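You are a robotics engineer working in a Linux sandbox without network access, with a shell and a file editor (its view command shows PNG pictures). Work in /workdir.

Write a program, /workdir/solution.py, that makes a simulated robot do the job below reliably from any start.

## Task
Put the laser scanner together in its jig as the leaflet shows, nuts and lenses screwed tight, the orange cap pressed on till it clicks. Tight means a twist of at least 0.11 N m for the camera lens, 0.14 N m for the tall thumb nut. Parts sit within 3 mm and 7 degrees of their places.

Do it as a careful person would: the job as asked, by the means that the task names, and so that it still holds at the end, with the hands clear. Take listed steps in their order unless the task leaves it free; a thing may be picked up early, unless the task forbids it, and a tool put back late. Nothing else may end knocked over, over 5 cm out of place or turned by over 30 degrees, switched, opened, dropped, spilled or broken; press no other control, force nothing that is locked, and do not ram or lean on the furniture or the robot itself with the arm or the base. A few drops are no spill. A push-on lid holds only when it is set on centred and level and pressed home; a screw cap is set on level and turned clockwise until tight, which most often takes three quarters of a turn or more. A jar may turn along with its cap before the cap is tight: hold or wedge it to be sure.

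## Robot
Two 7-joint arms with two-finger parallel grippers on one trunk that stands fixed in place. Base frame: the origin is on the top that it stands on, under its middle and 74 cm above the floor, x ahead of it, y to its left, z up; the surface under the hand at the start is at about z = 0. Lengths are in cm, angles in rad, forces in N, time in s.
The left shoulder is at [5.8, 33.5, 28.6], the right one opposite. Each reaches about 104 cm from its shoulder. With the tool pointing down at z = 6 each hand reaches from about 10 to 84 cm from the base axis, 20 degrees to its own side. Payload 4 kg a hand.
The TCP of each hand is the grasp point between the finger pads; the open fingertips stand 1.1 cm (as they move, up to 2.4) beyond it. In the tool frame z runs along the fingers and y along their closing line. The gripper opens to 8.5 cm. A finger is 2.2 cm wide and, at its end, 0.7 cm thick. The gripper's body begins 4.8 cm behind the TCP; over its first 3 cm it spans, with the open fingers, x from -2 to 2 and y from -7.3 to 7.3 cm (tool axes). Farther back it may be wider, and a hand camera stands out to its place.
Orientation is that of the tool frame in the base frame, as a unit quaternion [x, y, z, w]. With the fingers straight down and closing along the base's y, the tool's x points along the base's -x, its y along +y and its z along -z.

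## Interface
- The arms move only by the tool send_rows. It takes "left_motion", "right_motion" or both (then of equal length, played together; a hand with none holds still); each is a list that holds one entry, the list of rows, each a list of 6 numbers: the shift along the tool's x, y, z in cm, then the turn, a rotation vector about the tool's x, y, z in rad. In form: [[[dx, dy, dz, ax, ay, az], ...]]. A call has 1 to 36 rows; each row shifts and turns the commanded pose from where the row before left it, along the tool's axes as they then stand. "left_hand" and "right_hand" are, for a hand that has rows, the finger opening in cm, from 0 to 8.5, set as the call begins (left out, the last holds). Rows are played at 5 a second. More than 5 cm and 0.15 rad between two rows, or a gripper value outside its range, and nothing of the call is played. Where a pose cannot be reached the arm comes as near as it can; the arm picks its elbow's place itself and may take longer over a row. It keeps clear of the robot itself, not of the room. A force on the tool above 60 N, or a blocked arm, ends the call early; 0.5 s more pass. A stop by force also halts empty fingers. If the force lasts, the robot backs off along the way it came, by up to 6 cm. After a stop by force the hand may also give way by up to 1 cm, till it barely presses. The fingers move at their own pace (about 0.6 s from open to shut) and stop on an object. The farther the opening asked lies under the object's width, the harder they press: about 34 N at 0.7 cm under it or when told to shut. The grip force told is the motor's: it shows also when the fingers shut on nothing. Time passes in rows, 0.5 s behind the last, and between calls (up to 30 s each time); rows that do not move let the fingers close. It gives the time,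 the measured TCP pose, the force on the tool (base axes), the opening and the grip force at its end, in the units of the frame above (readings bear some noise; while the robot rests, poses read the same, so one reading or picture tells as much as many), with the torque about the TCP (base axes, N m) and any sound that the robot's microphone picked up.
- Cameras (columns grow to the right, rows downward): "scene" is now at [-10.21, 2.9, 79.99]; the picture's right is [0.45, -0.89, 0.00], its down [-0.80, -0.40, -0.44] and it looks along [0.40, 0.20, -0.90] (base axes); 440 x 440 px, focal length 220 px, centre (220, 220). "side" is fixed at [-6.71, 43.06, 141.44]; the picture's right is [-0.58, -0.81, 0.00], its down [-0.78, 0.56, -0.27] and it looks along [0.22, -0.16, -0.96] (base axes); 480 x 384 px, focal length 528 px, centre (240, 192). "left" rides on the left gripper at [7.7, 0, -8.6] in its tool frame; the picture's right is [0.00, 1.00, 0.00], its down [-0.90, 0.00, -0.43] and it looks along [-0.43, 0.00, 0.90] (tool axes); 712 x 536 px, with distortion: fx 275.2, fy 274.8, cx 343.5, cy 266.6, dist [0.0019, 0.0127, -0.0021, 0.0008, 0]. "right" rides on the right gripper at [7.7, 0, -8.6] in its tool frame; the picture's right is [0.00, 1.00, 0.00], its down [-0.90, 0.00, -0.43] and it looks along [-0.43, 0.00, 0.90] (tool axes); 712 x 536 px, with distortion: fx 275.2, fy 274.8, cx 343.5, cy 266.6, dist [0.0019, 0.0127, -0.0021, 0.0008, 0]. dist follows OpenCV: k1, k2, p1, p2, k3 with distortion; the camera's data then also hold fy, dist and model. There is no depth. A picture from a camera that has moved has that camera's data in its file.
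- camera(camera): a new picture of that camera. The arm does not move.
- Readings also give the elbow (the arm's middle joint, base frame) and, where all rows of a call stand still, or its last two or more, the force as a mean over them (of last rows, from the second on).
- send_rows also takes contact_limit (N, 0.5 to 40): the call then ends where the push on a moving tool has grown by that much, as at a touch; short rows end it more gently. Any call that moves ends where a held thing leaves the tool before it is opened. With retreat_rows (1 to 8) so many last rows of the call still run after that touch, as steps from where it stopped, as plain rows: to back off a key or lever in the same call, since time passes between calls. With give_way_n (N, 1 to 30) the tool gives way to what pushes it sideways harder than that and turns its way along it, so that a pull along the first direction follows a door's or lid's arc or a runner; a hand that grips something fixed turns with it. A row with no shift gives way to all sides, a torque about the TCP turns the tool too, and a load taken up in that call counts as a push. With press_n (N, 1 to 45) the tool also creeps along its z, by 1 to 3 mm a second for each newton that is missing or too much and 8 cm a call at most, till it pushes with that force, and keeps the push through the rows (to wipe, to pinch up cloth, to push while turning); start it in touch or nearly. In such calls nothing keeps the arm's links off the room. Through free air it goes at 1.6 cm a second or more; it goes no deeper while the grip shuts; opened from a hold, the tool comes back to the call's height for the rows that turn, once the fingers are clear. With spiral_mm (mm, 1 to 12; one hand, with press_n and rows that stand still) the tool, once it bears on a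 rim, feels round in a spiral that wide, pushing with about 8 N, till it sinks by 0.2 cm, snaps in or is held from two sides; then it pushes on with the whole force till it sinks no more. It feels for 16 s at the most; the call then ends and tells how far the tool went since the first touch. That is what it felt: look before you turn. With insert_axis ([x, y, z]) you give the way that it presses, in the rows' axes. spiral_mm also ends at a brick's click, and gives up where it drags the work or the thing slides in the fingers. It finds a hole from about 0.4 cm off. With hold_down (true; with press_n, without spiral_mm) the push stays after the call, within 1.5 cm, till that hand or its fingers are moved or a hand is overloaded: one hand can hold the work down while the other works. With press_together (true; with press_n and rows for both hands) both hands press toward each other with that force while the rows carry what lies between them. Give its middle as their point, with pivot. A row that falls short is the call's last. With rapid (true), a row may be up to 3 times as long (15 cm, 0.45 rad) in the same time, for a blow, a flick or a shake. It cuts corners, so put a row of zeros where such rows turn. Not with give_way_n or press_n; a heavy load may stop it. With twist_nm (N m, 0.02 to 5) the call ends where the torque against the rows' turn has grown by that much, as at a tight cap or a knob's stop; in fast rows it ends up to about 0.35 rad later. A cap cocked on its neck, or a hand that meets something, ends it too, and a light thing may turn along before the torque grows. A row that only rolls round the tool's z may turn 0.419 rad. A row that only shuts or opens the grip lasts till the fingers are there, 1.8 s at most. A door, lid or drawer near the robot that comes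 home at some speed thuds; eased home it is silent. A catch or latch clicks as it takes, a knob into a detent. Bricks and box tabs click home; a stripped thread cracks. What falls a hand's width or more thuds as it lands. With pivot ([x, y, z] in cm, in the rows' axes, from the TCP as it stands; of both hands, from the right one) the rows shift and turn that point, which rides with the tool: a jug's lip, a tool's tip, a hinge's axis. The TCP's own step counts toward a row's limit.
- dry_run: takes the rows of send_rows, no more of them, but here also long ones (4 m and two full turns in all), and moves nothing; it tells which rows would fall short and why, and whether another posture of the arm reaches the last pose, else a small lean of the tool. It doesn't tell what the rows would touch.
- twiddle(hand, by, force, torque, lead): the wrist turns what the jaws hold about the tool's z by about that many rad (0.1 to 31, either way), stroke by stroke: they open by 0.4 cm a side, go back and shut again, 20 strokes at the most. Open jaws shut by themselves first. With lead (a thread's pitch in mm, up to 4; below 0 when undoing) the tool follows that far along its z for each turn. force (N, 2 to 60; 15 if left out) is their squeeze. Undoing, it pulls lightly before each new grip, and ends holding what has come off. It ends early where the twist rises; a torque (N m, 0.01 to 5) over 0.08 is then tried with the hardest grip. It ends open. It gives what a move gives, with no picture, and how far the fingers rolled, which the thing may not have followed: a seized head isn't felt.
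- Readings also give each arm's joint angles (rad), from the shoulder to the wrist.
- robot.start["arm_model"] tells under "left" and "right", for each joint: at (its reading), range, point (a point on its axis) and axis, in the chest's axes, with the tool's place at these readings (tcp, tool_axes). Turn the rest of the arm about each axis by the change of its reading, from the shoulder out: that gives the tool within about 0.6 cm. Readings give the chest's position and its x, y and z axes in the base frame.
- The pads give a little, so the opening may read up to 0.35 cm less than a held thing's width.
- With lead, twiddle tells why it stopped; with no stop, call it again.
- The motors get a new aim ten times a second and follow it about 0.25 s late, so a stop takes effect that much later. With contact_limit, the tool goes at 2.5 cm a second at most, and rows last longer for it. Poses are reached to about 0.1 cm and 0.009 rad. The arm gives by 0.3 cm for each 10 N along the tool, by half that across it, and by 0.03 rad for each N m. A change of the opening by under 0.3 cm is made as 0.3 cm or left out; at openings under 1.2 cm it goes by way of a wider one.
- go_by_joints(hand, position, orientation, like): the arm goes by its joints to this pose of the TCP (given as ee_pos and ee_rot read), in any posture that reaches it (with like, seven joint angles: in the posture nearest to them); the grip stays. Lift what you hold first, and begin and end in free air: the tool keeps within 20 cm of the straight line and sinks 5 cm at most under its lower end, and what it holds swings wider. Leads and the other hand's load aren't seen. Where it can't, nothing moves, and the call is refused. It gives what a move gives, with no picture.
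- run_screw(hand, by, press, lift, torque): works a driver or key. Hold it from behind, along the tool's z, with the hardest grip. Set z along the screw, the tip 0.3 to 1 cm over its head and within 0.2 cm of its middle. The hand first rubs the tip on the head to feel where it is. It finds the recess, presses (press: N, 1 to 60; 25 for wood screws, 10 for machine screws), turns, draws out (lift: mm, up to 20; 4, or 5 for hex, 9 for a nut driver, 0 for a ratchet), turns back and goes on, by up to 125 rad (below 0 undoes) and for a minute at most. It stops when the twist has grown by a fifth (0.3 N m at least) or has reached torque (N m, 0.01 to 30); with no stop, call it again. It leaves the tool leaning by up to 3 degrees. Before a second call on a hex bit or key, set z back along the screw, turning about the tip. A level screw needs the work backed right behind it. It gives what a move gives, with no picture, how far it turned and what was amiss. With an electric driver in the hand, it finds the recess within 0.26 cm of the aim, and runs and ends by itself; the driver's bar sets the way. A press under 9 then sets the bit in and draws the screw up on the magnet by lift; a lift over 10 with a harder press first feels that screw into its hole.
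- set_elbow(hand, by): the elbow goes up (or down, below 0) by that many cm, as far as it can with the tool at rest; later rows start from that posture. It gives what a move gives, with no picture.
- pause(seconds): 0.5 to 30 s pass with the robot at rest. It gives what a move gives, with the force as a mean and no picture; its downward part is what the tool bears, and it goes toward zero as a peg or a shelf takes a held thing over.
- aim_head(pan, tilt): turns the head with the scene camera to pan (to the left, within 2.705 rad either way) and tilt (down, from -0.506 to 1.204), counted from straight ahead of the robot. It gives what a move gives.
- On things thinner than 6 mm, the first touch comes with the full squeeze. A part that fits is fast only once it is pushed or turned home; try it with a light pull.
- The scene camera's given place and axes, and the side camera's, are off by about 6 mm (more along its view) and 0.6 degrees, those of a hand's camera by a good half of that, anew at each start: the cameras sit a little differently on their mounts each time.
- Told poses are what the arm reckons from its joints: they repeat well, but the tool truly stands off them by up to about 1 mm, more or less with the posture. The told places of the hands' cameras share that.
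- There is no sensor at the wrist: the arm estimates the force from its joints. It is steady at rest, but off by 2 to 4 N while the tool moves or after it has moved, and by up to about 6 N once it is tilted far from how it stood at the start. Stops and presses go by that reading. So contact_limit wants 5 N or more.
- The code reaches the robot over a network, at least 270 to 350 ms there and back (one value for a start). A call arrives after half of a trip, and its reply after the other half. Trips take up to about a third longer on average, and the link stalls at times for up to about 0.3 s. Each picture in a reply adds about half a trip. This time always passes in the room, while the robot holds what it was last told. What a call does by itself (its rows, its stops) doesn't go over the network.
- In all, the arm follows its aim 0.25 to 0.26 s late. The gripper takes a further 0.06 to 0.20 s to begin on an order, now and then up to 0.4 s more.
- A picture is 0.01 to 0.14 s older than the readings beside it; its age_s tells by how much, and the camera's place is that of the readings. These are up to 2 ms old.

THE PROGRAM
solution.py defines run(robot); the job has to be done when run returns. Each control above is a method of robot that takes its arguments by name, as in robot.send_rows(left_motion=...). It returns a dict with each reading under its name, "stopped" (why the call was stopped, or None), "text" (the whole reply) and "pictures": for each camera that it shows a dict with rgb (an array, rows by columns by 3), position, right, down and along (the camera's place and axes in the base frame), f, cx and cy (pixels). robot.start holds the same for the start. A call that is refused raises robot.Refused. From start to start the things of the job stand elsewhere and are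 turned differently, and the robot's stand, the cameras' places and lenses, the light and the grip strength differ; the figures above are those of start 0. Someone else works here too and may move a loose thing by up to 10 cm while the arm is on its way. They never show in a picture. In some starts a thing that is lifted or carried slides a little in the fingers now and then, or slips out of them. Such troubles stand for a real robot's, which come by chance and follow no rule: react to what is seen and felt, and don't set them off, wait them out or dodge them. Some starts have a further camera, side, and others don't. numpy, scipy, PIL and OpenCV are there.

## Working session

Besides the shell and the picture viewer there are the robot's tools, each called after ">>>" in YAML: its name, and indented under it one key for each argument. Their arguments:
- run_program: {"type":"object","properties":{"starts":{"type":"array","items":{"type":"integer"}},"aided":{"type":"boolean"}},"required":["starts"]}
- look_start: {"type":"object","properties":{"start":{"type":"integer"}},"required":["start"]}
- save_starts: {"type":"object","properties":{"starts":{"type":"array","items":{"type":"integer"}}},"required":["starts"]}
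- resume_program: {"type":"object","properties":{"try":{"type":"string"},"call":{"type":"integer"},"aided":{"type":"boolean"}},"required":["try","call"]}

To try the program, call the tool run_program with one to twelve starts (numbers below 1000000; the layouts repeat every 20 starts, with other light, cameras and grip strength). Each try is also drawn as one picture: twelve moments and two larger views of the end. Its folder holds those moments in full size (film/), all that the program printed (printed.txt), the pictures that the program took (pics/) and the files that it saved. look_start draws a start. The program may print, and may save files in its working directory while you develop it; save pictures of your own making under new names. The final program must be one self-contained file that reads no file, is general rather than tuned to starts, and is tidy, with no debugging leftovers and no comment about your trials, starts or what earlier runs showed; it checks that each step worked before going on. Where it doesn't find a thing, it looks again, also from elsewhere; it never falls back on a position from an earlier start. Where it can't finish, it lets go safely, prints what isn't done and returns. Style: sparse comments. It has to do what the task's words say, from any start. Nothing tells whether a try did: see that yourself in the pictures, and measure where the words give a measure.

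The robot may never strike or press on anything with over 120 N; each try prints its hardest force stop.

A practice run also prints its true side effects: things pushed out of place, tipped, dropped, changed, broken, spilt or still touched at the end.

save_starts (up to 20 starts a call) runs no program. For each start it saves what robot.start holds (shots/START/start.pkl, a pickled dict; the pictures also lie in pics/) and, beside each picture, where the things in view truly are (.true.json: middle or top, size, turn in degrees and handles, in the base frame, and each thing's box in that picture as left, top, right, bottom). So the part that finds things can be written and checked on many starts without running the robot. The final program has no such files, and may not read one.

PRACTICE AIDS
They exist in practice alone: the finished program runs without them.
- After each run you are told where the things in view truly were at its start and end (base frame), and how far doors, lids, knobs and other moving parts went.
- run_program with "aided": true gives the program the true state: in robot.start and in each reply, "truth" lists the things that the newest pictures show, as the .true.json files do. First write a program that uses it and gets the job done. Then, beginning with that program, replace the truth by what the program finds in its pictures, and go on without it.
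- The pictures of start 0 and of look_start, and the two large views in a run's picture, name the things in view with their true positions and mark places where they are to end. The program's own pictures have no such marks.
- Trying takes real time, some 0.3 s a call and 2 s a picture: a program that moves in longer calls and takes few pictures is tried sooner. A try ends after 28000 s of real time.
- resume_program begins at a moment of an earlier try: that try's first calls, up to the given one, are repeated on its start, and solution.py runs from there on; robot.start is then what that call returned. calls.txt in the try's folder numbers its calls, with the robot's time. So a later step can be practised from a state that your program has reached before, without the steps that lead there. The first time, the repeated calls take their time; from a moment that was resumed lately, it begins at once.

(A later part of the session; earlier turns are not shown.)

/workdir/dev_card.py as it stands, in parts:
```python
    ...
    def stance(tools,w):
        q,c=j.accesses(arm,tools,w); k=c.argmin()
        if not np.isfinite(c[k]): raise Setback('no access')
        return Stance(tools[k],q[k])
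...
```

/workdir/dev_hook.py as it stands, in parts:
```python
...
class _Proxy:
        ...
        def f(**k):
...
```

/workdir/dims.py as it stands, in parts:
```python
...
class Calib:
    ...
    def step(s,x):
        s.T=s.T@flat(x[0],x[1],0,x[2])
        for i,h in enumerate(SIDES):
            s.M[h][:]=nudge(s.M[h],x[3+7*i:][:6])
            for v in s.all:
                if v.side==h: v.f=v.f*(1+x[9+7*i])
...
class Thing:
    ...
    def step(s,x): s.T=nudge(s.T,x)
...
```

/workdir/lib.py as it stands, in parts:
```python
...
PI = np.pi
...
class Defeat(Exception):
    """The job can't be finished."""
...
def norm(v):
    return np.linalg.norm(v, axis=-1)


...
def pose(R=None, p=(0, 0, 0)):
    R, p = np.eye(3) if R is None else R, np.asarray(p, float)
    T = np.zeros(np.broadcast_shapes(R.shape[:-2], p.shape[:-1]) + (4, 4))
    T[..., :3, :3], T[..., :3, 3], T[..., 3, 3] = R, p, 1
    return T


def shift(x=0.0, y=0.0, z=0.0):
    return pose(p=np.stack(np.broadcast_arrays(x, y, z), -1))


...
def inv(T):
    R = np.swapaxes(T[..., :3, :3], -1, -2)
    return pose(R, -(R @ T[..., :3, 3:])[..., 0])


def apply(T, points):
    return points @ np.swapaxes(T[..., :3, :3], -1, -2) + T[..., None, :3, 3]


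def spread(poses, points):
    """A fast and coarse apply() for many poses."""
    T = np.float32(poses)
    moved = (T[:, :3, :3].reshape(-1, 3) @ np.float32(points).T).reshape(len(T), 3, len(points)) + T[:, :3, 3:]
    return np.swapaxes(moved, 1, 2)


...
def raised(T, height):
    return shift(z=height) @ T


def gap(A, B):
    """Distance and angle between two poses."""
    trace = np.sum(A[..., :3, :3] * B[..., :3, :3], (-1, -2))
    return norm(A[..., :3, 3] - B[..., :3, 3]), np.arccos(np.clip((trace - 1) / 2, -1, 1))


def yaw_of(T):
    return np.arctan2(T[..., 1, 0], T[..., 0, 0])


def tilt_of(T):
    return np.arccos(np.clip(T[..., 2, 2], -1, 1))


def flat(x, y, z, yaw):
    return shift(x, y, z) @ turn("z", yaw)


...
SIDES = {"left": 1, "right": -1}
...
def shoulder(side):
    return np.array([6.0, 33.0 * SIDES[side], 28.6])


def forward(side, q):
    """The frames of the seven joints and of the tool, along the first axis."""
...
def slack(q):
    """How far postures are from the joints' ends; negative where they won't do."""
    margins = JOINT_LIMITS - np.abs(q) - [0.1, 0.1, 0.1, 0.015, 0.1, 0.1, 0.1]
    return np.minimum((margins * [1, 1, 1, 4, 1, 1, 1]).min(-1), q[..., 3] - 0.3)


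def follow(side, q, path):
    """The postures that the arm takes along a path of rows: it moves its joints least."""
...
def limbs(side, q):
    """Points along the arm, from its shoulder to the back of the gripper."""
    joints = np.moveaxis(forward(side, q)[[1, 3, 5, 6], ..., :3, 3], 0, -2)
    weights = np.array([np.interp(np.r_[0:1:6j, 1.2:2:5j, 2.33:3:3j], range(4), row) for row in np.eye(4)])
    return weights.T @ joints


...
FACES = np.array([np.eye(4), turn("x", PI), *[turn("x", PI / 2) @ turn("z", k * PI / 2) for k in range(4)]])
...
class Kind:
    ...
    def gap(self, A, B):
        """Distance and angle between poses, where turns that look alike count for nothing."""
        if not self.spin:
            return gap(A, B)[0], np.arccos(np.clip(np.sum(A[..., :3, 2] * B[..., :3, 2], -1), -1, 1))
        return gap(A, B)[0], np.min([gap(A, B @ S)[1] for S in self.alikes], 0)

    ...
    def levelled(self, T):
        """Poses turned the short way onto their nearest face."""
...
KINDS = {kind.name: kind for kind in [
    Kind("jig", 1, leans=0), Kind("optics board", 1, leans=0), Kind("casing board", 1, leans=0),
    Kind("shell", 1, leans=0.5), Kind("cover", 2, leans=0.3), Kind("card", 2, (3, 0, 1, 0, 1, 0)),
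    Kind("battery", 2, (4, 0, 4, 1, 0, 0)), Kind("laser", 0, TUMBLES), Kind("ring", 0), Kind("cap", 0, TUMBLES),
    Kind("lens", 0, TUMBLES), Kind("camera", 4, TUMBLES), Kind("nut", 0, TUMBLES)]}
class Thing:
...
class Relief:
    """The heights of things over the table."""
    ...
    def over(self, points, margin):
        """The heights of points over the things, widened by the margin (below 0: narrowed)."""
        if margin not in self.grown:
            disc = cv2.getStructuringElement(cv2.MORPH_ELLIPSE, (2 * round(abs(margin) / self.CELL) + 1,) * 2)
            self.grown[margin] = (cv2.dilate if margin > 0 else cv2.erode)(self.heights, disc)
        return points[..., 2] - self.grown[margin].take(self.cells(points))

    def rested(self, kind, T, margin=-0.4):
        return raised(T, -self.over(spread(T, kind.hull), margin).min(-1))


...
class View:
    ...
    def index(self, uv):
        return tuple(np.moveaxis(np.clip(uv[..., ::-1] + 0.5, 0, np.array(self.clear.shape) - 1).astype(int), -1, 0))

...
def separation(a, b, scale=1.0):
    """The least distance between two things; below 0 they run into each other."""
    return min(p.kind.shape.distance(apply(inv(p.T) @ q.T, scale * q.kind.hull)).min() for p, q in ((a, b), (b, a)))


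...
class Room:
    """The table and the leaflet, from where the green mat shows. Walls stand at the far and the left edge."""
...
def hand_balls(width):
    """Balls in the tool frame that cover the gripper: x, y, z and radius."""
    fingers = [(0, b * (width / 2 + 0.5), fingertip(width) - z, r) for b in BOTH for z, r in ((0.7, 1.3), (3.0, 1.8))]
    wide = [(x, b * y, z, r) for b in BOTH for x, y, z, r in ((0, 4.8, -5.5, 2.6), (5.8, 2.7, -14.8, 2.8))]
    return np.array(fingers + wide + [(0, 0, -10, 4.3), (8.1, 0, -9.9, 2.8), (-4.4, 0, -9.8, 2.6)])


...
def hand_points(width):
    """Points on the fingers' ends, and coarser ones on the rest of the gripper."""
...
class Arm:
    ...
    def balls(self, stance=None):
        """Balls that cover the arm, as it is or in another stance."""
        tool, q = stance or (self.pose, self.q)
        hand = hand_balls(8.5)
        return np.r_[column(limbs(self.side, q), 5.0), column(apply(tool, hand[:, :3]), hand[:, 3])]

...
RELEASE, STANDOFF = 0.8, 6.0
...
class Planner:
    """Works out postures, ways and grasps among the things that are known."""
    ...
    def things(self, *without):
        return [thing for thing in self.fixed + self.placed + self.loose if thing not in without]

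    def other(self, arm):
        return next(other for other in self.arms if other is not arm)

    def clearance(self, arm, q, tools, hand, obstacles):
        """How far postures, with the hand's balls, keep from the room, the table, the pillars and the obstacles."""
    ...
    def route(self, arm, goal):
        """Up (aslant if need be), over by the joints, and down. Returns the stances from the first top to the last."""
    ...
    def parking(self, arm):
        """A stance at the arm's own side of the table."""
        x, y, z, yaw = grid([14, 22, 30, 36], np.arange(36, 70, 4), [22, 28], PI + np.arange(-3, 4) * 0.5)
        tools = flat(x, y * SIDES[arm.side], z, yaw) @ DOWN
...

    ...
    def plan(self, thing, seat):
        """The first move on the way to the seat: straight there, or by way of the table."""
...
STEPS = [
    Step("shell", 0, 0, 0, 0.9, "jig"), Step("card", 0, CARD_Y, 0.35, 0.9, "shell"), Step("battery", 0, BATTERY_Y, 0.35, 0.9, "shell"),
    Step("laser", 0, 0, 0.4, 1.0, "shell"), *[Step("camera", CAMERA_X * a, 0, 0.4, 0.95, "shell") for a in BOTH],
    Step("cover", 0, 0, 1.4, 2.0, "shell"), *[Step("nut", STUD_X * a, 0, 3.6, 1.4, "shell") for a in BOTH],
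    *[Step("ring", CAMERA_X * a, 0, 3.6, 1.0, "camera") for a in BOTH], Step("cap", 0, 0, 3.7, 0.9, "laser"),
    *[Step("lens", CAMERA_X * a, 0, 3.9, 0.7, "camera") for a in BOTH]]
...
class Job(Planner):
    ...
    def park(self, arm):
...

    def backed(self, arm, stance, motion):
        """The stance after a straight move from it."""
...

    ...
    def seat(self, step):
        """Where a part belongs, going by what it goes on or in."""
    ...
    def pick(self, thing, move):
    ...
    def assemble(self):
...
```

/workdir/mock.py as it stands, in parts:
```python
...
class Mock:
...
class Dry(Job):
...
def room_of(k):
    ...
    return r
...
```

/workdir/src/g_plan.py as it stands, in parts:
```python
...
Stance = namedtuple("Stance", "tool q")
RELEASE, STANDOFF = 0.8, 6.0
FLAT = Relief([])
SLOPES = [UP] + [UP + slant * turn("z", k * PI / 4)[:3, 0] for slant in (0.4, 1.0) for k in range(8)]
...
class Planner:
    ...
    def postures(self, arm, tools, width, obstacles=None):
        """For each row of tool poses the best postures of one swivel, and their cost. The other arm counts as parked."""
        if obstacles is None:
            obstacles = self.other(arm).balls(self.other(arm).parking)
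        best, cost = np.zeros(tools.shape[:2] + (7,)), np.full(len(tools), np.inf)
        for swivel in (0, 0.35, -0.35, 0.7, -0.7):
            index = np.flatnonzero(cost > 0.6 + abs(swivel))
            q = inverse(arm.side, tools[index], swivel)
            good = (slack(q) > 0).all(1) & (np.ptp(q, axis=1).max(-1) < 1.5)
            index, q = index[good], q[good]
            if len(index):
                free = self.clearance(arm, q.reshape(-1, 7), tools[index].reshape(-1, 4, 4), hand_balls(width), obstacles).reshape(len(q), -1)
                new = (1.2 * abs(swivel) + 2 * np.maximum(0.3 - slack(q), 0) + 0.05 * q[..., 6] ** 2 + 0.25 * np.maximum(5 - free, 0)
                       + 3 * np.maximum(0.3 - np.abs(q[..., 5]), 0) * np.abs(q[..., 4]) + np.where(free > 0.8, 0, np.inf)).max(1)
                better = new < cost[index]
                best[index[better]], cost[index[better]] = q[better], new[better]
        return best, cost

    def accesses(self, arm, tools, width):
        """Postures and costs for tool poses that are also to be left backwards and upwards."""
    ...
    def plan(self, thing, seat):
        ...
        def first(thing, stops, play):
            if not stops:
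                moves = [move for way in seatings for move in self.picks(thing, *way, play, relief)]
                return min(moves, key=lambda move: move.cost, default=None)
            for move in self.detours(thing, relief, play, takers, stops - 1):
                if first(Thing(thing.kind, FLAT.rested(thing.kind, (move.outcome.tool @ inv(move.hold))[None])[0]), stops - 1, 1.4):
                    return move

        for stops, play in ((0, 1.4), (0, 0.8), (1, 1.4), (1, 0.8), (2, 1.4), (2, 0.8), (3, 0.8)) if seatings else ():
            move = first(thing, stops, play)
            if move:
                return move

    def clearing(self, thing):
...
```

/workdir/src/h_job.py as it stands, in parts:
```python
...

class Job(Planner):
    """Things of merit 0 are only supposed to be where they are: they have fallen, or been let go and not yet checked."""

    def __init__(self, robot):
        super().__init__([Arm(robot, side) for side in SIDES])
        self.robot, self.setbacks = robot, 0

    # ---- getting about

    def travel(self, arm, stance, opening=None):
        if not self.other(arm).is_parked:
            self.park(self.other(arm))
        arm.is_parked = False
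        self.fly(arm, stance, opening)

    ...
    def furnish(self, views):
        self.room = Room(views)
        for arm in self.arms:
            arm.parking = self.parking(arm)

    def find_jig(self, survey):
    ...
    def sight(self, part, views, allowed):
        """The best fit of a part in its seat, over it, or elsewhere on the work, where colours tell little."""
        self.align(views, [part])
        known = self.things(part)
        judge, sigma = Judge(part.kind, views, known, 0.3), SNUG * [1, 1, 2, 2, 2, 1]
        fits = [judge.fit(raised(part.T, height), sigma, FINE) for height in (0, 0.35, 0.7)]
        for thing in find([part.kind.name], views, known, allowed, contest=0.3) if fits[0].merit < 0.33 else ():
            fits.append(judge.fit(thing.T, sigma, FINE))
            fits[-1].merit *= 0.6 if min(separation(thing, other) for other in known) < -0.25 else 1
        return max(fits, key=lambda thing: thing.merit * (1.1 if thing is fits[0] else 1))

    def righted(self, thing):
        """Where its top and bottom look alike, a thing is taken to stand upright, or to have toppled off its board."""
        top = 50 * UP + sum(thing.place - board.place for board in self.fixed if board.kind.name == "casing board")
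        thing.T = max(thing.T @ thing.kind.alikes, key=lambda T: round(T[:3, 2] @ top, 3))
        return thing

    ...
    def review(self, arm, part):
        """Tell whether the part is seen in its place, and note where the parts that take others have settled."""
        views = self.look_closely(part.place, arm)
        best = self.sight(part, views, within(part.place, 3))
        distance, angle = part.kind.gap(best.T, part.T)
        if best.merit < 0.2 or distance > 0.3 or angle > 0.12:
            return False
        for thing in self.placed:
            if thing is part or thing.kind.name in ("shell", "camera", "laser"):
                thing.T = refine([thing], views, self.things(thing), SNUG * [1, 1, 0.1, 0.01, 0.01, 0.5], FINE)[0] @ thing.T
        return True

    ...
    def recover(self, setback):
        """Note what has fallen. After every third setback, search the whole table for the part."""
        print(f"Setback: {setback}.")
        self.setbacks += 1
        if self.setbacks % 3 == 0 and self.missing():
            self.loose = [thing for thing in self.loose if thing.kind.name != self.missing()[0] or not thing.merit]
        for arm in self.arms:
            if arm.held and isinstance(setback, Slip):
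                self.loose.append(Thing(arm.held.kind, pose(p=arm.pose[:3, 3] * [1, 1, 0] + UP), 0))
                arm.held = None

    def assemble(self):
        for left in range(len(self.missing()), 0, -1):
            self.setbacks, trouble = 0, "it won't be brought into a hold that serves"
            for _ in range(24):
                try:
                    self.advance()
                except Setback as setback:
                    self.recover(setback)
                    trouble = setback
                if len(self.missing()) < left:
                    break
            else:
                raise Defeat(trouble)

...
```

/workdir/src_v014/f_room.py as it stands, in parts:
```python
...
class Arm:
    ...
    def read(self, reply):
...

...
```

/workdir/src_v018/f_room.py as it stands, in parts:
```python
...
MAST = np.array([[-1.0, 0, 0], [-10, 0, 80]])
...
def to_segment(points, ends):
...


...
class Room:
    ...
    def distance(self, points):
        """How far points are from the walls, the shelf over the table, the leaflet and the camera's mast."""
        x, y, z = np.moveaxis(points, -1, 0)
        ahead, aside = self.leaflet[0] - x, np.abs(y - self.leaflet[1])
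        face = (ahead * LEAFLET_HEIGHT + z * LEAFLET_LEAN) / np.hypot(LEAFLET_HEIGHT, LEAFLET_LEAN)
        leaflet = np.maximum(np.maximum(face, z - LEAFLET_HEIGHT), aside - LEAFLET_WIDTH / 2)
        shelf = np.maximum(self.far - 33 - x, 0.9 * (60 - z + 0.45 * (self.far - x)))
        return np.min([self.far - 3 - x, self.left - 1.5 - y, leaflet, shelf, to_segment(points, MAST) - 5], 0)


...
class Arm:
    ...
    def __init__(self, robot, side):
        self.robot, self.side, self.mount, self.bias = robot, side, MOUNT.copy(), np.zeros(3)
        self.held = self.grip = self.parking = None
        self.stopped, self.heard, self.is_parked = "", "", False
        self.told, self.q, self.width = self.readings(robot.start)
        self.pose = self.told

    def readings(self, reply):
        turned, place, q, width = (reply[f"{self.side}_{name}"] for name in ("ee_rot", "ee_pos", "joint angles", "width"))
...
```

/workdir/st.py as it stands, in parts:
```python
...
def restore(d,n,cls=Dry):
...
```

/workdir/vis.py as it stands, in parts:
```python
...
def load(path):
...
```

```bash
cd /workdir && cat > t58.py <<'E'
from st import *
j=restore('020_start1010',195); arm=j.arms[0]; arm.width=2.62
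thing=[t for t in j.loose if t.kind.name=='laser'][0]
move=j.plan(thing,j.seat(STEPS[3])); print(move.cost,move.pick.q,slack(move.pick.q),move.pick.tool)
goal=j.backed(arm,move.pick,-STANDOFF*move.pick.tool[:3,2]); print(goal.q,slack(goal.q),'now',arm.q)
relief, obstacles, hand = Relief(j.things()), j.other(arm).balls(), hand_balls(arm.width)
points=np.concatenate(hand_points(2.6))[::3]
for tool,posture in (arm.pose,arm.q),goal:
    tools=raised(tool,np.arange(0,25,1.5)); q=np.r_[[posture],follow(arm.side,posture,tools[1:])]
    print('room',j.clearance(arm,q,tools,hand,obstacles)); print('over',relief.over(spread(tools,points),1.6).min(-1)); print('ease',slack(q))
for k in range(5):
    try: print([s.tool[:3,3] for s in j.route(arm,goal)])
    except Setback as e: print(e)
path=np.linspace(arm.q,goal.q,12); tools=forward(arm.side,path)[7]
print(j.clearance(arm,path,tools,hand,obstacles)); print(tools[:,:3,3]); print(limbs(arm.side,goal.q))
E
python t58.py
```

```text
8.341338012749446 [ 2.31  1.31  0.71  1.4   0.31  1.   -2.16] 0.6439919427072868 [[  0.5    0.01   0.86  12.86]
 [  0.01  -1.     0.01 -18.62]
 [  0.86  -0.    -0.5    2.44]
 [  0.     0.     0.     1.  ]]
[ 2.38  1.25  0.71  1.35  0.3   1.14 -2.14] 0.5778836973936349 now [ 1.42  0.72 -0.07  1.55  0.06  0.88  1.64]
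room [2.98 2.52 2.24 2.13 2.22 2.49 2.93 2.52 2.19 2.05 2.1  2.34 2.76 3.34 3.38 3.35 3.48]
over [ 5.58  7.08  8.58 10.08 11.58 13.08 14.58 16.08 17.58 19.08 20.58 22.08 23.58 25.08 26.58 28.08 29.58]
ease [1.06 1.02 0.99 0.95 0.91 0.87 0.83 0.79 0.75 0.71 0.67 0.63 0.58 0.54 0.5  0.45 0.4 ]
room [2.34 2.34 2.34 2.34 2.34 2.34 2.34 2.34 2.34 2.34 1.69 1.06 0.61 0.37 0.36 0.56 0.98]
over [ 3.32  4.82  6.32  7.82  9.32 10.82 12.32 13.82 15.32 16.82 18.32 19.82 21.32 22.82 24.32 25.82 27.32]
ease [0.58 0.57 0.57 0.57 0.56 0.56 0.56 0.55 0.55 0.55 0.55 0.55 0.54 0.54 0.54 0.52 0.5 ]
there is no free way for the left arm
there is no free way for the left arm
there is no free way for the left arm
there is no free way for the left arm
there is no free way for the left arm
[ 3.06  2.32  1.05  0.33 -2.62 -5.95 -9.14 -6.66 -3.16 -0.08  2.57  2.34]
[[ 11.88 -18.39   9.3 ]
 [ 11.51 -17.73   7.21]
 [ 11.26 -17.09   5.4 ]
 [ 11.12 -16.53   3.91]
 [ 11.06 -16.09   2.77]
 [ 11.04 -15.83   1.99]
 [ 10.99 -15.77   1.61]
 [ 10.85 -15.95   1.62]
 [ 10.52 -16.35   2.02]
 [  9.94 -16.97   2.81]
 [  9.02 -17.77   3.97]
 [  7.68 -18.68   5.47]]
[[  6.37  32.61  28.6 ]
 [  0.62  27.04  31.17]
 [ -5.14  21.46  33.74]
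 [-10.9   15.89  36.31]
 [-16.66  10.31  38.88]
 [-22.42   4.74  41.45]
 [-21.74  -0.    37.38]
 [-21.07  -4.75  33.3 ]
 [-20.39  -9.49  29.23]
 [-19.72 -14.23  25.16]
 [-19.04 -18.97  21.08]
 [-14.27 -18.92  18.29]
 [ -9.43 -18.87  15.46]
 [ -4.59 -18.81  12.63]]
```

```bash
cd /workdir && cp -r src src_v020 && python - <<'E'
def sub(p,a,b):
    s=open(p).read(); assert s.count(a)==1,(p,a,s.count(a)); open(p,'w').write(s.replace(a,b))
F,G,H='src/f_room.py','src/g_plan.py','src/h_job.py'
sub(F,'''        self.held = self.grip = self.parking = None
        self.stopped, self.heard, self.is_parked = "", "", False
''','''        self.held = self.grip = self.parking = None
        self.stopped, self.heard, self.is_parked, self.failed = "", "", False, []
''')
sub(F,'''        self.pose = self.told

    def readings''','''        self.pose = self.aim = self.told

    def readings''')
sub(G,'''RELEASE, STANDOFF = 0.8, 6.0
''','''RELEASE, STANDOFF, SHUNNED = 0.8, 6.0, 30
''')
sub(G,'''                best[index[better]], cost[index[better]] = q[better], new[better]
        return best, cost
''','''                best[index[better]], cost[index[better]] = q[better], new[better]
        failures = sum(((distance < 2) & (angle < 0.2)).any(1) for distance, angle in (gap(tools, tool) for tool in arm.failed))
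        return best, cost + SHUNNED * np.maximum(failures - 1, 0)
''')
sub(G,'''"""For each row of tool poses the best postures of one swivel, and their cost. The other arm counts as parked."""''',
 '''"""For each row of tool poses the best postures of one swivel, and their cost, which soars after two failures there."""''')
sub(G,'''                if first(Thing(thing.kind, FLAT.rested(thing.kind, (move.outcome.tool @ inv(move.hold))[None])[0]), stops - 1, 1.4):
                    return move

        for stops, play in ((0, 1.4), (0, 0.8), (1, 1.4), (1, 0.8), (2, 1.4), (2, 0.8), (3, 0.8)) if seatings else ():
            move = first(thing, stops, play)
            if move:
                return move
''','''                then = first(Thing(thing.kind, FLAT.rested(thing.kind, (move.outcome.tool @ inv(move.hold))[None])[0]), stops - 1, 1.4)
                if then:
                    return move._replace(cost=max(move.cost, then.cost))

        moves = []
        for stops, play in ((0, 1.4), (0, 0.8), (1, 1.4), (1, 0.8), (2, 1.4), (2, 0.8), (3, 0.8)) if seatings else ():
            moves += filter(None, [first(thing, stops, play)])
            if moves and moves[-1].cost < SHUNNED:
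                break
        return min(moves, key=lambda move: move.cost // SHUNNED, default=None)
''')
sub(H,'''        arm.is_parked = False
        self.fly''','''        arm.is_parked, arm.aim = False, stance.tool
        self.fly''')
sub(H,'''        for arm in self.arms:
            if arm.held and isinstance(setback, Slip):''','''        for arm in self.arms:
            arm.failed += [] if arm.is_parked else [arm.aim]
            if arm.held and isinstance(setback, Slip):''')
sub(H,'''"""Note what has fallen. After''','''"""Note where it went wrong and what has fallen. After''')
sub(H,'''            self.setbacks, trouble = 0, "it won't be brought into a hold that serves"
''','''            self.setbacks, trouble = 0, "it won't be brought into a hold that serves"
            for arm in self.arms:
                arm.failed.clear()
''')
# seated fits
sub(H,'''

class Job(Planner):''','''

def is_seated(thing, part):
    distance, angle = part.kind.gap(thing.T, part.T)
    return distance < 0.3 and angle < 0.12


class Job(Planner):''')
sub(H,'''(1.1 if thing is fits[0] else 1))''','''(1.1 if is_seated(thing, part) else 1))''')
sub(H,'''        distance, angle = part.kind.gap(best.T, part.T)
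        if best.merit < 0.2 or distance > 0.3 or angle > 0.12:
''','''        if best.merit < 0.2 or not is_seated(best, part):
''')
sub(H,'''        thing.T = max(thing.T @ thing.kind.alikes, key=lambda T: round(T[:3, 2] @ top, 3))
''','''        sunk = -Relief(self.fixed).over(apply(thing.T, thing.kind.hull), -0.4).min()
        thing.T = raised(max(thing.T @ thing.kind.alikes, key=lambda T: round(T[:3, 2] @ top, 3)), np.clip(sunk, 0, 0.3))
''')
sub(H,'''"""Where its top and bottom look alike, a thing is taken to stand upright, or to have toppled off its board."""''',
'''"""Lift a thing out of its ground. If its top and bottom look alike, it stands upright or has toppled off its board."""''')
E
python build.py; cat > t59.py <<'E'
from st import *
j=restore('020_start1010',195); arm=j.arms[0]; arm.width=2.62
thing=[t for t in j.loose if t.kind.name=='laser'][0]
import time
for k in range(9):
    t=time.time(); move=j.plan(thing,j.seat(STEPS[3])); a=move.arm
    print(k,a.side,move.grip.width,round(move.cost,1),move.pick.q,move.pick.tool[:3,2],move.outcome is None,round(time.time()-t,1))
    a.failed.append(move.pick.tool@shift(z=-STANDOFF))
E
python t59.py
```

```text
0 left 1.22 8.3 [ 2.31  1.31  0.71  1.4   0.31  1.   -2.16] [ 0.86  0.01 -0.5 ] True 0.1
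1 left 1.22 8.3 [ 2.31  1.31  0.71  1.4   0.31  1.   -2.16] [ 0.86  0.01 -0.5 ] True 0.1
2 left 1.8 5.0 [ 1.41  0.95 -0.44  1.59  1.05  1.07  0.71] [ 0.5   0.01 -0.87] False 0.8
3 left 1.8 5.0 [ 1.41  0.95 -0.44  1.59  1.05  1.07  0.71] [ 0.5   0.01 -0.87] False 0.5
4 left 1.8 5.7 [ 1.37  1.17 -0.77  1.54  1.42  1.55  0.45] [ 0.7   0.01 -0.71] False 0.5
5 left 1.22 5.8 [ 1.42  1.17 -0.77  1.51  1.38  1.57  0.43] [ 0.7   0.01 -0.71] False 0.5
6 left 1.8 5.7 [ 1.37  1.17 -0.77  1.54  1.42  1.55  0.45] [ 0.7   0.01 -0.71] False 0.5
7 left 1.22 6.0 [ 1.43  1.18 -0.77  1.51  1.38  1.57 -2.71] [ 0.7   0.01 -0.71] False 0.5
8 left 1.22 6.1 [ 1.43  1.18 -0.77  1.51  1.38  1.57 -2.71] [ 0.7   0.01 -0.71] False 0.5
```

```bash
cd /workdir && python - <<'E'
def sub(p,a,b):
    s=open(p).read(); assert s.count(a)==1,(p,a,s.count(a)); open(p,'w').write(s.replace(a,b))
F='src/f_room.py'
sub(F,'''        return np.min([self.far - 3 - x, self.left - 1.5 - y, leaflet, shelf, to_segment(points, MAST) - 5], 0)
''','''        mast = np.hypot(np.maximum(x - np.interp(z, MAST[:, 2], MAST[:, 0]), 0), y) - 5
        return np.min([self.far - 3 - x, self.left - 1.5 - y, leaflet, shelf, mast], 0)
''')
sub(F,'''the leaflet and the camera's mast."""''','''the leaflet, and the mast with all behind it."""''')
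E
python build.py; python t59.py | head -3; cp o1.txt o1_old.txt; cp o2.txt o2_old.txt; bash par.sh mock.py >/dev/null 2>&1; grep -c "end t" o1.txt o2.txt; grep -i -E "setback|not done|error" o1.txt o2.txt; grep -h "end t" o1.txt o2.txt | tr '\n' ' '; cat t33.py; sed -n 1,200p mock.py
```

```text
0 left 1.8 5.0 [ 1.41  0.95 -0.44  1.59  1.05  1.07  0.71] [ 0.5   0.01 -0.87] False 0.9
1 left 1.8 5.0 [ 1.41  0.95 -0.44  1.59  1.05  1.07  0.71] [ 0.5   0.01 -0.87] False 0.6
2 left 1.8 5.8 [ 1.37  1.17 -0.77  1.54  1.42  1.55  0.45] [ 0.7   0.01 -0.71] False 0.6
o1.txt:10
o2.txt:10
  end t1861 calls 394 pics 118 cpu 13   end t1838 calls 372 pics 110 cpu 10   end t1903 calls 393 pics 114 cpu 11   end t1809 calls 375 pics 110 cpu 10   end t1924 calls 418 pics 122 cpu 13   end t1769 calls 359 pics 110 cpu 10   end t1886 calls 404 pics 118 cpu 12   end t1765 calls 354 pics 106 cpu 10   end t1853 calls 387 pics 118 cpu 11   end t1924 calls 420 pics 122 cpu 12   end t1957 calls 436 pics 126 cpu 16   end t1900 calls 405 pics 118 cpu 12   end t2021 calls 445 pics 126 cpu 14   end t1797 calls 371 pics 114 cpu 11   end t1957 calls 425 pics 122 cpu 12   end t1855 calls 393 pics 118 cpu 13   end t1908 calls 413 pics 122 cpu 13   end t1818 calls 377 pics 114 cpu 11   end t1790 calls 356 pics 106 cpu 9   end t1787 calls 362 pics 110 cpu 9 from mock import *
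from collections import Counter
C=Counter(); out=[]
for k in eval(sys.argv[1]):
    rng=np.random.default_rng(k)
    rb=Mock(k); j=Dry(rb); j.room=room_of(k)
    for a in j.arms: a.parking=j.parking(a)
    for arm in j.arms: j.park(arm)
    for name,T,m in pickle.load(open(f'/workdir/cache/found{k}.pkl','rb')):
        if name in('card',) and T[2,2]<-0.9: T=T@FACES[1]
        (j.loose if KINDS[name].leans else j.fixed).append(Thing(KINDS[name],T,m))
    for step in STEPS:
        kind=KINDS[step.name]; old=next(t for t in j.loose if t.kind is kind); j.loose.remove(old); seat=j.seat(step)
        for rep in range(2 if step.name=='card' else 1):
            relief=Relief(j.things())
            for _ in range(3000):
                u=rng.uniform(0,1)**2; p=old.place*(1-u)+seat[:3,3]*u+rng.normal(0,3,3)
                face=FACES[0] if step.name in('shell','cover','ring') else FACES[2] if step.name in('card','battery','laser') else FACES[rng.choice([0,2,2])]
                T=relief.rested(kind,(flat(p[0],p[1],0,rng.uniform(-PI,PI))@face)[None],0.2)[0]
                if np.ptp(relief.over(apply(T,kind.hull)*[1,1,0],0.2))<0.05 and min(norm((p-shoulder(h))[:2]) for h in SIDES)>10 and j.room.distance(apply(T,kind.hull)).min()>0: break
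            else: continue
            th=Thing(kind,T); j.loose.append(th); t=time.process_time(); m=j.plan(th,seat); r='ok'
            if m is None:
                try: o,_=j.clearing(th); r='clear '+o.kind.name
                except Setback: r='NONE'
            C[step.name,r.split()[0]]+=1
            if r!='ok' or time.process_time()-t>8: print(k,step.name,T[:3,3],f'tilt {np.degrees(tilt_of(T)):.0f}',r,'in jig',(inv(j.fixed[0].T)@T)[:2,3],f'room {j.room.distance(T[:3,3]):.0f} c{time.process_time()-t:.1f}',flush=True)
            j.loose.remove(th)
        j.placed.append(Thing(kind,seat))
print(sorted(C.items()))
import sys,time,pickle,glob,traceback
import numpy as np
import lib
from lib import *
from data import NAMES
np.set_printoptions(precision=2,suppress=True,linewidth=170)
class Mock:
    class Refused(Exception): pass
    def __init__(s,k):
        s.start=pickle.load(open(f'/workdir/shots/{k}/start.pkl','rb'))
        s.q={h:np.array(s.start[h+'_joint angles']) for h in SIDES}; s.w={h:8.5 for h in SIDES}
        s.T={h:pose(Rotation.from_quat(s.start[h+'_ee_rot']).as_matrix(),s.start[h+'_ee_pos']) for h in SIDES}
        s.t=0; s.calls=0; s.pics=0; s.obj=0; s.trace=[]
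    def reply(s,**k):
        s.calls+=1; s.t+=0.9
        r={'stopped':None,'text':'','time_s':s.t}
        for h in SIDES:
            r[h+'_ee_pos']=s.T[h][:3,3].tolist(); r[h+'_ee_rot']=Rotation.from_matrix(s.T[h][:3,:3]).as_quat().tolist(); r[h+'_joint angles']=s.q[h].tolist(); r[h+'_width']=s.w[h]
        r.update(k); return r
    def send_rows(s,**k):
        for h in SIDES:
            if h+'_motion' in k:
                rows=np.array(k[h+'_motion'][0]); assert len(rows)<=36
                assert norm(rows[:,:3]).max()<=5 and norm(rows[:,3:]).max()<=0.15
                path=[]
                for r in rows: s.T[h]=s.T[h]@pose(rotation(r[3:]),r[:3]); path.append(s.T[h])
                Q=follow(h,s.q[h],path); s.q[h]=Q[-1]; s.t+=0.2*len(rows)
                if (np.abs(Q)>JOINT_LIMITS+0.01).any(): print('   LIMIT',h,Q[np.argmin(slack(Q))])
                if h+'_hand' in k: s.w[h]=k[h+'_hand'] or s.obj
        return s.reply()
    def go_by_joints(s,hand,position,orientation,like):
        s.t+=0.7+3*np.abs(np.array(like)-s.q[hand]).max()
        s.T[hand]=pose(Rotation.from_quat(orientation).as_matrix(),position); s.q[hand]=follow(hand,np.array(like),[s.T[hand]])[-1]
        return s.reply()
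    def twiddle(s,hand,by,**k):
        s.t+=4*by; s.turned=getattr(s,'turned',0)+by
        return s.reply(**{'fingers rolled':by if s.turned<30 else 0,'stopped':None if s.turned<30 else 'torque asked'})
class FakeJudge:
    def __init__(s,kind,*a,**k): s.kind=kind
    def fit(s,T,*a): return Thing(s.kind,T,1)
    def score(s,T,*a): return np.ones(len(T))
class Dry(Job):
    def picture(s,arm,masked=True): s.robot.pics+=1; s.robot.t+=0.6; return None
    def align(s,*a): return 0
    def inspect(s,views,place,radius,names):
        if not views: print('   NO VIEW of',place)
        return [t for t in s.loose if norm((t.place-place)[:2])<radius]
    def lower(s,arm,target,entry): arm.move(target); return 0
    def pick(s,thing,move):
        s.robot.obj=move.grip.width; s.robot.turned=0
        R=move.pick.tool
        print(f'  {thing.kind.name:8s} tilt {np.degrees(tilt_of(thing.T)):.0f} at',thing.place,move.arm.side,f'w{move.grip.width} play {move.play} cost {move.cost:.1f} lean {np.degrees(PI-tilt_of(R)):.0f}','-> seat' if move.outcome is None else f'-> table {move.outcome.tool[:3,3]} lean {np.degrees(PI-tilt_of(move.outcome.tool)):.0f} tilt {np.degrees(tilt_of(move.outcome.tool@inv(move.hold))):.0f}',f't{s.robot.t:.0f} cpu{time.process_time()-s.t0:.0f}',flush=True) if VERBOSE or move.outcome is not None or move.cost>5 else None
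        super().pick(thing,move)
    def click(s,*a): return True
    def sight(s,p,*a): return Thing(p.kind,p.T,1)
    def recover(s,e): print('   SETBACK',e); raise e
lib.Judge=FakeJudge; lib.refine=lambda *a,**k:(np.eye(4),(1,1))
VERBOSE=len(sys.argv)>2
def room_of(k):
    d=glob.glob(f'/workdir/runs/00[789]_start{k}')[0]; D=pickle.load(open(d+'/shots.pkl','rb'))
    r=Room.__new__(Room); r.far,r.right,r.left=D['table']; r.bare=np.ones((len(Room.XS),len(Room.YS)),bool)
    lf=[t for tr in [D['truth']]+[x['truth'] for x in D['shots']] for t in tr if 'leaflet' in t['name']]
    r.leaflet=np.array([lf[0]['centre'][0]-9.6,lf[0]['centre'][1],0]) if lf else np.array([r.far-21,20,0.])
    return r
def dry(k):
    print('layout',k); rb=Mock(k); j=Dry(rb); j.t0=time.process_time(); j.room=room_of(k)
    for a in j.arms: a.parking=j.parking(a)
    try:
        for arm in j.arms: j.park(arm)
        n=len(j.sweep())
        for name,T,m in pickle.load(open(f'/workdir/cache/found{k}.pkl','rb')):
            if name in('card',) and T[2,2]<-0.9: T=T@FACES[1]
            (j.loose if KINDS[name].leans else j.fixed).append(Thing(KINDS[name],T,m))
        print('  sweep',n,f't{rb.t:.0f}','park',*[a.parking.tool[:3,3] for a in j.arms])
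        j.assemble()
    except Defeat as e: print('  FAILED',e)
    print(f'  end t{rb.t:.0f} calls {rb.calls} pics {rb.pics} cpu {time.process_time()-j.t0:.0f}',flush=True)
    return j
if __name__=='__main__':
    for k in eval(sys.argv[1]): dry(k)
```

```bash
cd /workdir && cat > t60.py <<'E'
from mock import *
import io, contextlib as cl
def scatter(j,rng,old,seat):
    kind=old.kind; relief=Relief(j.things(old)); drop=rng.random()<0.5
    for _ in range(3000):
        if drop:
            u=rng.uniform(0,1)**2; p=old.place*(1-u)+seat[:3,3]*u+rng.normal(0,3,3)
            face=FACES[0] if kind.name in('shell','cover','ring') else FACES[2] if kind.name in('card','battery','laser') else FACES[rng.choice([0,2,2,2,1])]
            T=flat(p[0],p[1],0,rng.uniform(-PI,PI))@face
        else:
            a=rng.uniform(0,2*PI); d=rng.uniform(3,10); T=shift(d*np.cos(a),d*np.sin(a))@kind.levelled(old.T[None])[0]; p=T[:3,3]
        T=relief.rested(kind,T[None],0.2)[0]
        hs=relief.over(apply(T,kind.hull)*[1,1,0],0.2)
        if np.ptp(hs)<0.05 and hs.min()>-1.0 and min(norm((p-shoulder(h))[:2]) for h in SIDES)>10 and j.room.distance(apply(T,kind.hull)).min()>0 and p[0]>3:
            old.T=T; return
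class Fuzz(Dry):
    def recover(s,e):
        print('   SETBACK',e,[f.name for f in traceback.extract_tb(e.__traceback__)][2:]); s.n+=1
        keep=list(s.loose)
        with cl.redirect_stdout(io.StringIO()): Job.recover(s,e)
        s.loose=keep
        if s.setbacks>=8: raise Defeat('CAP '+str(e))
    def carry(s,step):
        k=len(s.placed)
        if k not in s.done:
            s.done.add(k)
            for t in s.loose:
                if t.kind.name==step.name and s.rng.random()<0.6: scatter(s,s.rng,t,s.seat(step)); print('   scattered',step.name,t.place,f'{np.degrees(tilt_of(t.T)):.0f}')
        super().carry(step)
lib.find=lambda *a,**k:[]
for seed in eval(sys.argv[1]):
    k=seed%20; out=io.StringIO(); bad=False
    with cl.redirect_stdout(out):
        rb=Mock(k); j=Fuzz(rb); j.t0=time.process_time(); j.room=room_of(k); j.rng=np.random.default_rng(seed); j.done=set(); j.n=0
        for a in j.arms: a.parking=j.parking(a)
        try:
            for arm in j.arms: j.park(arm)
            for name,T,m in pickle.load(open(f'/workdir/cache/found{k}.pkl','rb')):
                if name in('card',) and T[2,2]<-0.9: T=T@FACES[1]
                (j.loose if KINDS[name].leans else j.fixed).append(Thing(KINDS[name],T,m))
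            j.assemble()
        except Defeat as e: print('  FAILED',e); bad=True
        except Exception: print(traceback.format_exc()); bad=True
    txt=out.getvalue(); open(f'/workdir/cache/fuzz{seed}.txt','w').write(txt)
    print(seed,'FAILED' if bad else 'ok','setbacks',j.n,'limit',txt.count('LIMIT'),'noview',txt.count('NO VIEW'),f'cpu {time.process_time()-j.t0:.0f}',flush=True)
E
export OMP_NUM_THREADS=1 OPENBLAS_NUM_THREADS=1; (timeout 560 python t60.py "range(0,40,2)" > o1.txt 2>&1 &  timeout 560 python t60.py "range(1,40,2)" > o2.txt 2>&1; wait); cat o1.txt o2.txt | grep -v "ok setbacks 0 limit 0 noview 0"; cat o1.txt o2.txt | wc -l
```

```text
36 ok setbacks 4 limit 0 noview 0 cpu 24
13 ok setbacks 1 limit 0 noview 0 cpu 15
29 FAILED setbacks 8 limit 0 noview 0 cpu 26
40
```

```bash
cd /workdir && for s in 36 13 29; do echo == $s; grep -B4 -A3 SETBACK cache/fuzz$s.txt | cut -c1-190 | head -30; done
```

```text
== 36
  cap      tilt 90 at [ 15.27 -10.65   1.05] right w2.1 play 1.4 cost 5.9 lean 38 -> table [25.56  4.76  2.48] lean 52 tilt 0 t1406 cpu14
   scattered lens [30.02 -2.48  1.4 ] 90
   scattered lens [ 39.86 -10.13   2.18] 90
  lens     tilt 90 at [30.02 -2.48  1.4 ] left w2.8 play 1.4 cost 2.9 lean 38 -> table [37.87 66.67  3.21] lean 52 tilt 0 t1522 cpu15
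   SETBACK there is no free way for the left arm ['carry', 'carry', 'set_down', 'travel', 'fly', 'route']
   SETBACK there is no free way for the left arm ['put_aside', 'set_down', 'travel', 'fly', 'route']
   SETBACK there is no free way for the left arm ['put_aside', 'set_down', 'travel', 'fly', 'route']
   SETBACK there is no free way for the left arm ['put_aside', 'set_down', 'travel', 'fly', 'route']
  lens     tilt 90 at [ 39.86 -10.13   2.18] right w2.8 play 1.4 cost 3.3 lean 30 -> table [23.48  4.31  2.94] lean 60 tilt 0 t1867 cpu23
== 13
   SETBACK there is no free way for the right arm ['carry', 'carry', 'locate', 'look_closely', 'look', 'travel', 'fly', 'route']
  card     tilt 0 at [15.28 29.    2.03] right w7.6 play 1.4 cost 5.7 lean 23 -> seat t106 cpu3
   scattered laser [ 30.89 -28.23   1.68] 90
  laser    tilt 90 at [ 30.89 -28.23   1.68] right w1.8 play 1.4 cost 3.8 lean 30 -> table [29.18 14.45  2.68] lean 60 tilt 0 t214 cpu5
== 29
  nut      tilt 90 at [ 46.31 -30.16   1.08] right w2.2 play 1.4 cost 3.5 lean 30 -> table [ 48.4  -28.81   2.76] lean 60 tilt 0 t925 cpu10
   scattered ring [39.66 13.35  0.45] 0
   scattered ring [38.72 -9.81  1.23] 0
   scattered cap [52.53  2.95  1.05] 90
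   SETBACK the cap can't be got at ['carry', 'carry', 'clearing']
   SETBACK the cap can't be got at ['carry', 'carry', 'clearing']
   SETBACK the cap can't be got at ['carry', 'carry', 'clearing']
   SETBACK the cap can't be got at ['carry', 'carry', 'clearing']
   SETBACK the cap can't be got at ['carry', 'carry', 'clearing']
   SETBACK the cap can't be got at ['carry', 'carry', 'clearing']
   SETBACK the cap can't be got at ['carry', 'carry', 'clearing']
   SETBACK the cap can't be got at ['carry', 'carry', 'clearing']
  FAILED CAP the cap can't be got at
```

```bash
cd /workdir && cat > t61.py <<'E'
import sys
src=open('t60.py').read()
src=src.replace("lib.find=","""
_route=Planner.route
def route(s,arm,goal):
    try: return _route(s,arm,goal)
    except Setback:
        pickle.dump((arm.side,arm.pose,arm.q,arm.width,arm.held and (arm.held.kind.name,arm.held.T),goal,s.other(arm).pose,s.other(arm).q,s.room.__dict__,[(t.kind.name,t.T) for t in s.things()]),open('cache/routefail.pkl','ab')); raise
Planner.route=route
lib.find=""")
exec(src)
E
cat > t62.py <<'E'
from mock import *
def cases():
    f=open('cache/routefail.pkl','rb')
    while True:
        try: yield pickle.load(f)
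        except EOFError: return
def setup(c):
    side,P,q,w,held,goal,P2,q2,room,things=c
    j=Dry(Mock(0)); j.room=Room.__new__(Room); j.room.__dict__.update(room); j.fixed=[Thing(KINDS[n],T) for n,T in things]
    arm=[a for a in j.arms if a.side==side][0]; arm.pose,arm.q,arm.width=P,q,w; arm.held=held and Thing(KINDS[held[0]],held[1]); o=j.other(arm); o.pose,o.q=P2,q2
    return j,arm,goal
if __name__=='__main__':
  for c in cases():
    j,arm,goal=setup(c)
    relief, obstacles, hand = Relief(j.things()), j.other(arm).balls(), hand_balls(arm.width)
    points=np.concatenate(hand_points(round(arm.width,1)))[::3]
    print(arm.side,arm.pose[:3,3],arm.q,'->',goal.tool[:3,3],goal.q,j.room.far,j.room.left,j.room.leaflet)
    if len(sys.argv)>1:
      for tool,posture in (arm.pose,arm.q),goal:
        tools=raised(tool,np.arange(0,25,3)); q=np.r_[[posture],follow(arm.side,posture,tools[1:])]
        print('  room',j.clearance(arm,q,tools,hand,obstacles),'over',relief.over(spread(tools,points),1.6).min(-1)[:3],'ease',slack(q))
    ok=0; t=time.time()
    for k in range(5):
        try: j.route(arm,goal); ok+=1
        except Setback: pass
    print('  ok',ok,f'{time.time()-t:.1f}s')
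E
rm -f cache/routefail.pkl; export OMP_NUM_THREADS=1 OPENBLAS_NUM_THREADS=1; (timeout 570 python t61.py "range(0,60,2)" > o1.txt 2>&1 &  timeout 570 python t61.py "range(1,60,2)" > o2.txt 2>&1; wait); cat o1.txt o2.txt | grep -v "ok setbacks 0 limit 0 noview 0"; cat o1.txt o2.txt | wc -l
```

```text
36 ok setbacks 4 limit 0 noview 0 cpu 26
44 FAILED setbacks 8 limit 0 noview 0 cpu 3
13 ok setbacks 1 limit 0 noview 0 cpu 15
29 FAILED setbacks 8 limit 0 noview 0 cpu 25
47 ok setbacks 3 limit 0 noview 0 cpu 25
60
```

```bash
cd /workdir && python t62.py v
```

```text
right [ 14. -68.  22.] [-1.35  0.22  0.    1.91 -0.    1.01 -0.15] -> [16.26 38.34 12.7 ] [ 1.3   1.19  0.    0.45 -0.3   1.47 -1.67] 64.0 74.0 [43.1  5.9  0. ]
  room [16.1  15.16 14.95 13.67 12.21 12.21 12.21 12.21 12.2 ] over [20.91 23.91 26.91] ease [0.93 0.83 0.74 0.64 0.55 0.45 0.36 0.26 0.16]
  room [2.09 1.73 1.54 0.96 0.91 0.67 0.75 0.93 0.75] over [ 8.31 11.31 14.31] ease [ 0.15  0.07 -0.07 -0.78  0.52 -0.77 -1.25  0.8  -0.81]
  ok 4 3.1s
left [29.59 -3.98  4.7 ] [ 1.25  1.01 -0.    1.34  0.36  1.38  0.43] -> [37.87 66.67  7.21] [-1.34  0.81 -0.02  2.3   1.22 -0.9  -0.02] 71.0 79.0 [48.1 10.8  0. ]
  room [ 8.17 10.4  10.78 10.78 11.16 11.5  11.6  12.07 12.37] over [2.11 5.11 8.11] ease [0.57 0.51 0.46 0.4  0.34 0.27 0.21 0.13 0.06]
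  room [4.05 4.05 4.05 4.05 4.05 4.05 4.05 4.05 4.05] over [ 4.9  7.9 10.9] ease [0.85 0.84 0.87 0.93 1.03 1.13 1.11 1.07 1.01]
  ok 4 6.2s
left [29.59 -3.98  4.7 ] [ 1.25  1.01 -0.    1.34  0.36  1.38  0.43] -> [37.58 61.34  7.21] [-1.33  0.82 -0.02  2.43  1.16 -0.94  0.13] 71.0 79.0 [48.1 10.8  0. ]
  room [ 8.17 10.4  10.78 10.78 11.16 11.5  11.6  12.07 12.37] over [2.11 5.11 8.11] ease [0.57 0.51 0.46 0.4  0.34 0.27 0.21 0.13 0.06]
  room [8.06 9.09 9.09 9.09 9.09 9.09 9.09 9.09 9.09] over [ 4.9  7.9 10.9] ease [0.36 0.35 0.38 0.45 0.55 0.7  0.87 1.06 1.  ]
  ok 5 4.2s
left [29.59 -3.98  4.7 ] [ 1.25  1.01 -0.    1.34  0.36  1.38  0.43] -> [38.18 58.24  7.21] [-0.03  0.81  0.01  2.37 -1.39 -0.92 -0.05] 71.0 79.0 [48.1 10.8  0. ]
  room [ 8.17 10.4  10.78 10.78 11.16 11.5  11.6  12.07 12.37] over [2.11 5.11 8.11] ease [0.57 0.51 0.46 0.4  0.34 0.27 0.21 0.13 0.06]
  room [ 8.06  9.99  9.    8.43 10.07 12.08 12.84 14.17 13.48] over [ 4.9  7.9 10.9] ease [0.59 0.57 0.6  0.66 0.76 0.9  0.96 0.92 0.87]
  ok 5 3.5s
left [29.59 -3.98  4.7 ] [ 1.25  1.01 -0.    1.34  0.36  1.38  0.43] -> [36.79 62.15  7.21] [-1.38  0.81 -0.01  2.33  1.39 -0.91  0.01] 71.0 79.0 [48.1 10.8  0. ]
  room [ 8.17 10.4  10.78 10.78 11.16 11.5  11.6  12.07 12.37] over [2.11 5.11 8.11] ease [0.57 0.51 0.46 0.4  0.34 0.27 0.21 0.13 0.06]
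  room [7.84 7.84 7.84 7.84 7.84 7.84 7.84 7.84 7.84] over [ 4.9  7.9 10.9] ease [0.73 0.72 0.75 0.81 0.91 1.02 0.98 0.94 0.89]
  ok 3 5.9s
left [ 28.63 -18.77   5.61] [ 0.82  0.97  0.02  2.17  0.83 -1.06 -0.02] -> [14. 68. 22.] [-1.35  0.22 -0.    1.91 -0.    1.01 -0.15] 63.0 89.0 [43.1 24.2  0. ]
  room [ 4.91  7.91 10.91  9.83  8.57  7.62  6.96  6.76  8.51] over [2.33 5.33 8.33] ease [0.88 0.93 0.99 1.05 1.11 1.17 1.22 1.26 1.28]
  room [8.62 8.62 8.62 8.62 8.62 8.62 8.62 8.62 8.62] over [19.8 22.8 25.8] ease [0.93 0.83 0.74 0.64 0.55 0.45 0.36 0.26 0.16]
  ok 3 4.2s
left [ 28.63 -18.77   5.61] [ 0.82  0.97  0.02  2.17  0.83 -1.06 -0.02] -> [14. 68. 22.] [-1.35  0.22 -0.    1.91 -0.    1.01 -0.15] 63.0 89.0 [43.1 24.2  0. ]
  room [ 4.91  7.91 10.91  9.83  8.57  7.62  6.96  6.76  8.51] over [2.33 5.33 8.33] ease [0.88 0.93 0.99 1.05 1.11 1.17 1.22 1.26 1.28]
  room [8.62 8.62 8.62 8.62 8.62 8.62 8.62 8.62 8.62] over [19.8 22.8 25.8] ease [0.93 0.83 0.74 0.64 0.55 0.45 0.36 0.26 0.16]
  ok 4 3.1s
left [ 28.63 -18.77   5.61] [ 0.82  0.97  0.02  2.17  0.83 -1.06 -0.02] -> [14. 68. 22.] [-1.35  0.22 -0.    1.91 -0.    1.01 -0.15] 63.0 89.0 [43.1 24.2  0. ]
  room [ 4.91  7.91 10.91  9.83  8.57  7.62  6.96  6.76  8.51] over [2.33 5.33 8.33] ease [0.88 0.93 0.99 1.05 1.11 1.17 1.22 1.26 1.28]
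  room [8.62 8.62 8.62 8.62 8.62 8.62 8.62 8.62 8.62] over [19.8 22.8 25.8] ease [0.93 0.83 0.74 0.64 0.55 0.45 0.36 0.26 0.16]
  ok 4 3.7s
```

```bash
cd /workdir && head -8 cache/fuzz44.txt | cut -c1-200; python - <<'E'
from mock import *
r=room_of(4); print(r.far,r.right,r.left,r.leaflet)
for n,T,m in pickle.load(open('cache/found4.pkl','rb')):
    if n in('jig','shell','cover','casing board','card','battery'): print(n,T[:3,3],np.degrees(yaw_of(T)))
E
```

```text
   scattered shell [34.74 36.58  2.5 ] 0
   SETBACK the shell can't be got at ['carry', 'carry', 'clearing']
   SETBACK the shell can't be got at ['carry', 'carry', 'clearing']
   SETBACK the shell can't be got at ['carry', 'carry', 'clearing']
   SETBACK the shell can't be got at ['carry', 'carry', 'clearing']
   SETBACK the shell can't be got at ['carry', 'carry', 'clearing']
   SETBACK the shell can't be got at ['carry', 'carry', 'clearing']
   SETBACK the shell can't be got at ['carry', 'carry', 'clearing']
71.0 -47.0 89.0 [48.1 23.7  0. ]
jig [30.96 20.89  1.19] -90.00751605724084
cover [27.17 58.47  1.78] 79.51648725032193
shell [40.16 55.56  3.92] -104.28871855118834
casing board [30.75 53.22  0.78] -97.93103496996764
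battery [21.88 60.54  1.9 ] -97.91020561334184
card [20.12 49.12  2.03] 81.96560031248974
```

```bash
cd /workdir && cat > t63.py <<'E'
import sys; sys.argv=['x','[]']
exec(open('t60.py').read())
seed=44;k=4
rb=Mock(k); j=Fuzz(rb); j.room=room_of(k); rng=np.random.default_rng(seed)
for a in j.arms: a.parking=j.parking(a)
for name,T,m in pickle.load(open(f'/workdir/cache/found{k}.pkl','rb')): (j.loose if KINDS[name].leans else j.fixed).append(Thing(KINDS[name],T,m))
t=[t for t in j.loose if t.kind.name=='shell'][0]; rng.random(); scatter(j,rng,t,j.seat(STEPS[0])); print(t.place,np.degrees(yaw_of(t.T)))
print([(o.kind.name,round(float(separation(t,o)),2)) for o in j.things(t) if separation(t,o)<5])
print(j.plan(t,j.seat(STEPS[0])))
R=Relief(j.things()); import cv2
im=np.uint8(np.clip(R.heights[100:400,450:800]*50,0,255))[::-1,::-1]; cv2.imwrite('v/a.png',cv2.resize(im,None,fx=2,fy=2,interpolation=0))
E
python t63.py
```

```text
[34.74 36.58  2.5 ] -2.5329705255123214
[('jig', 0.24), ('casing board', 0.61)]
None
```

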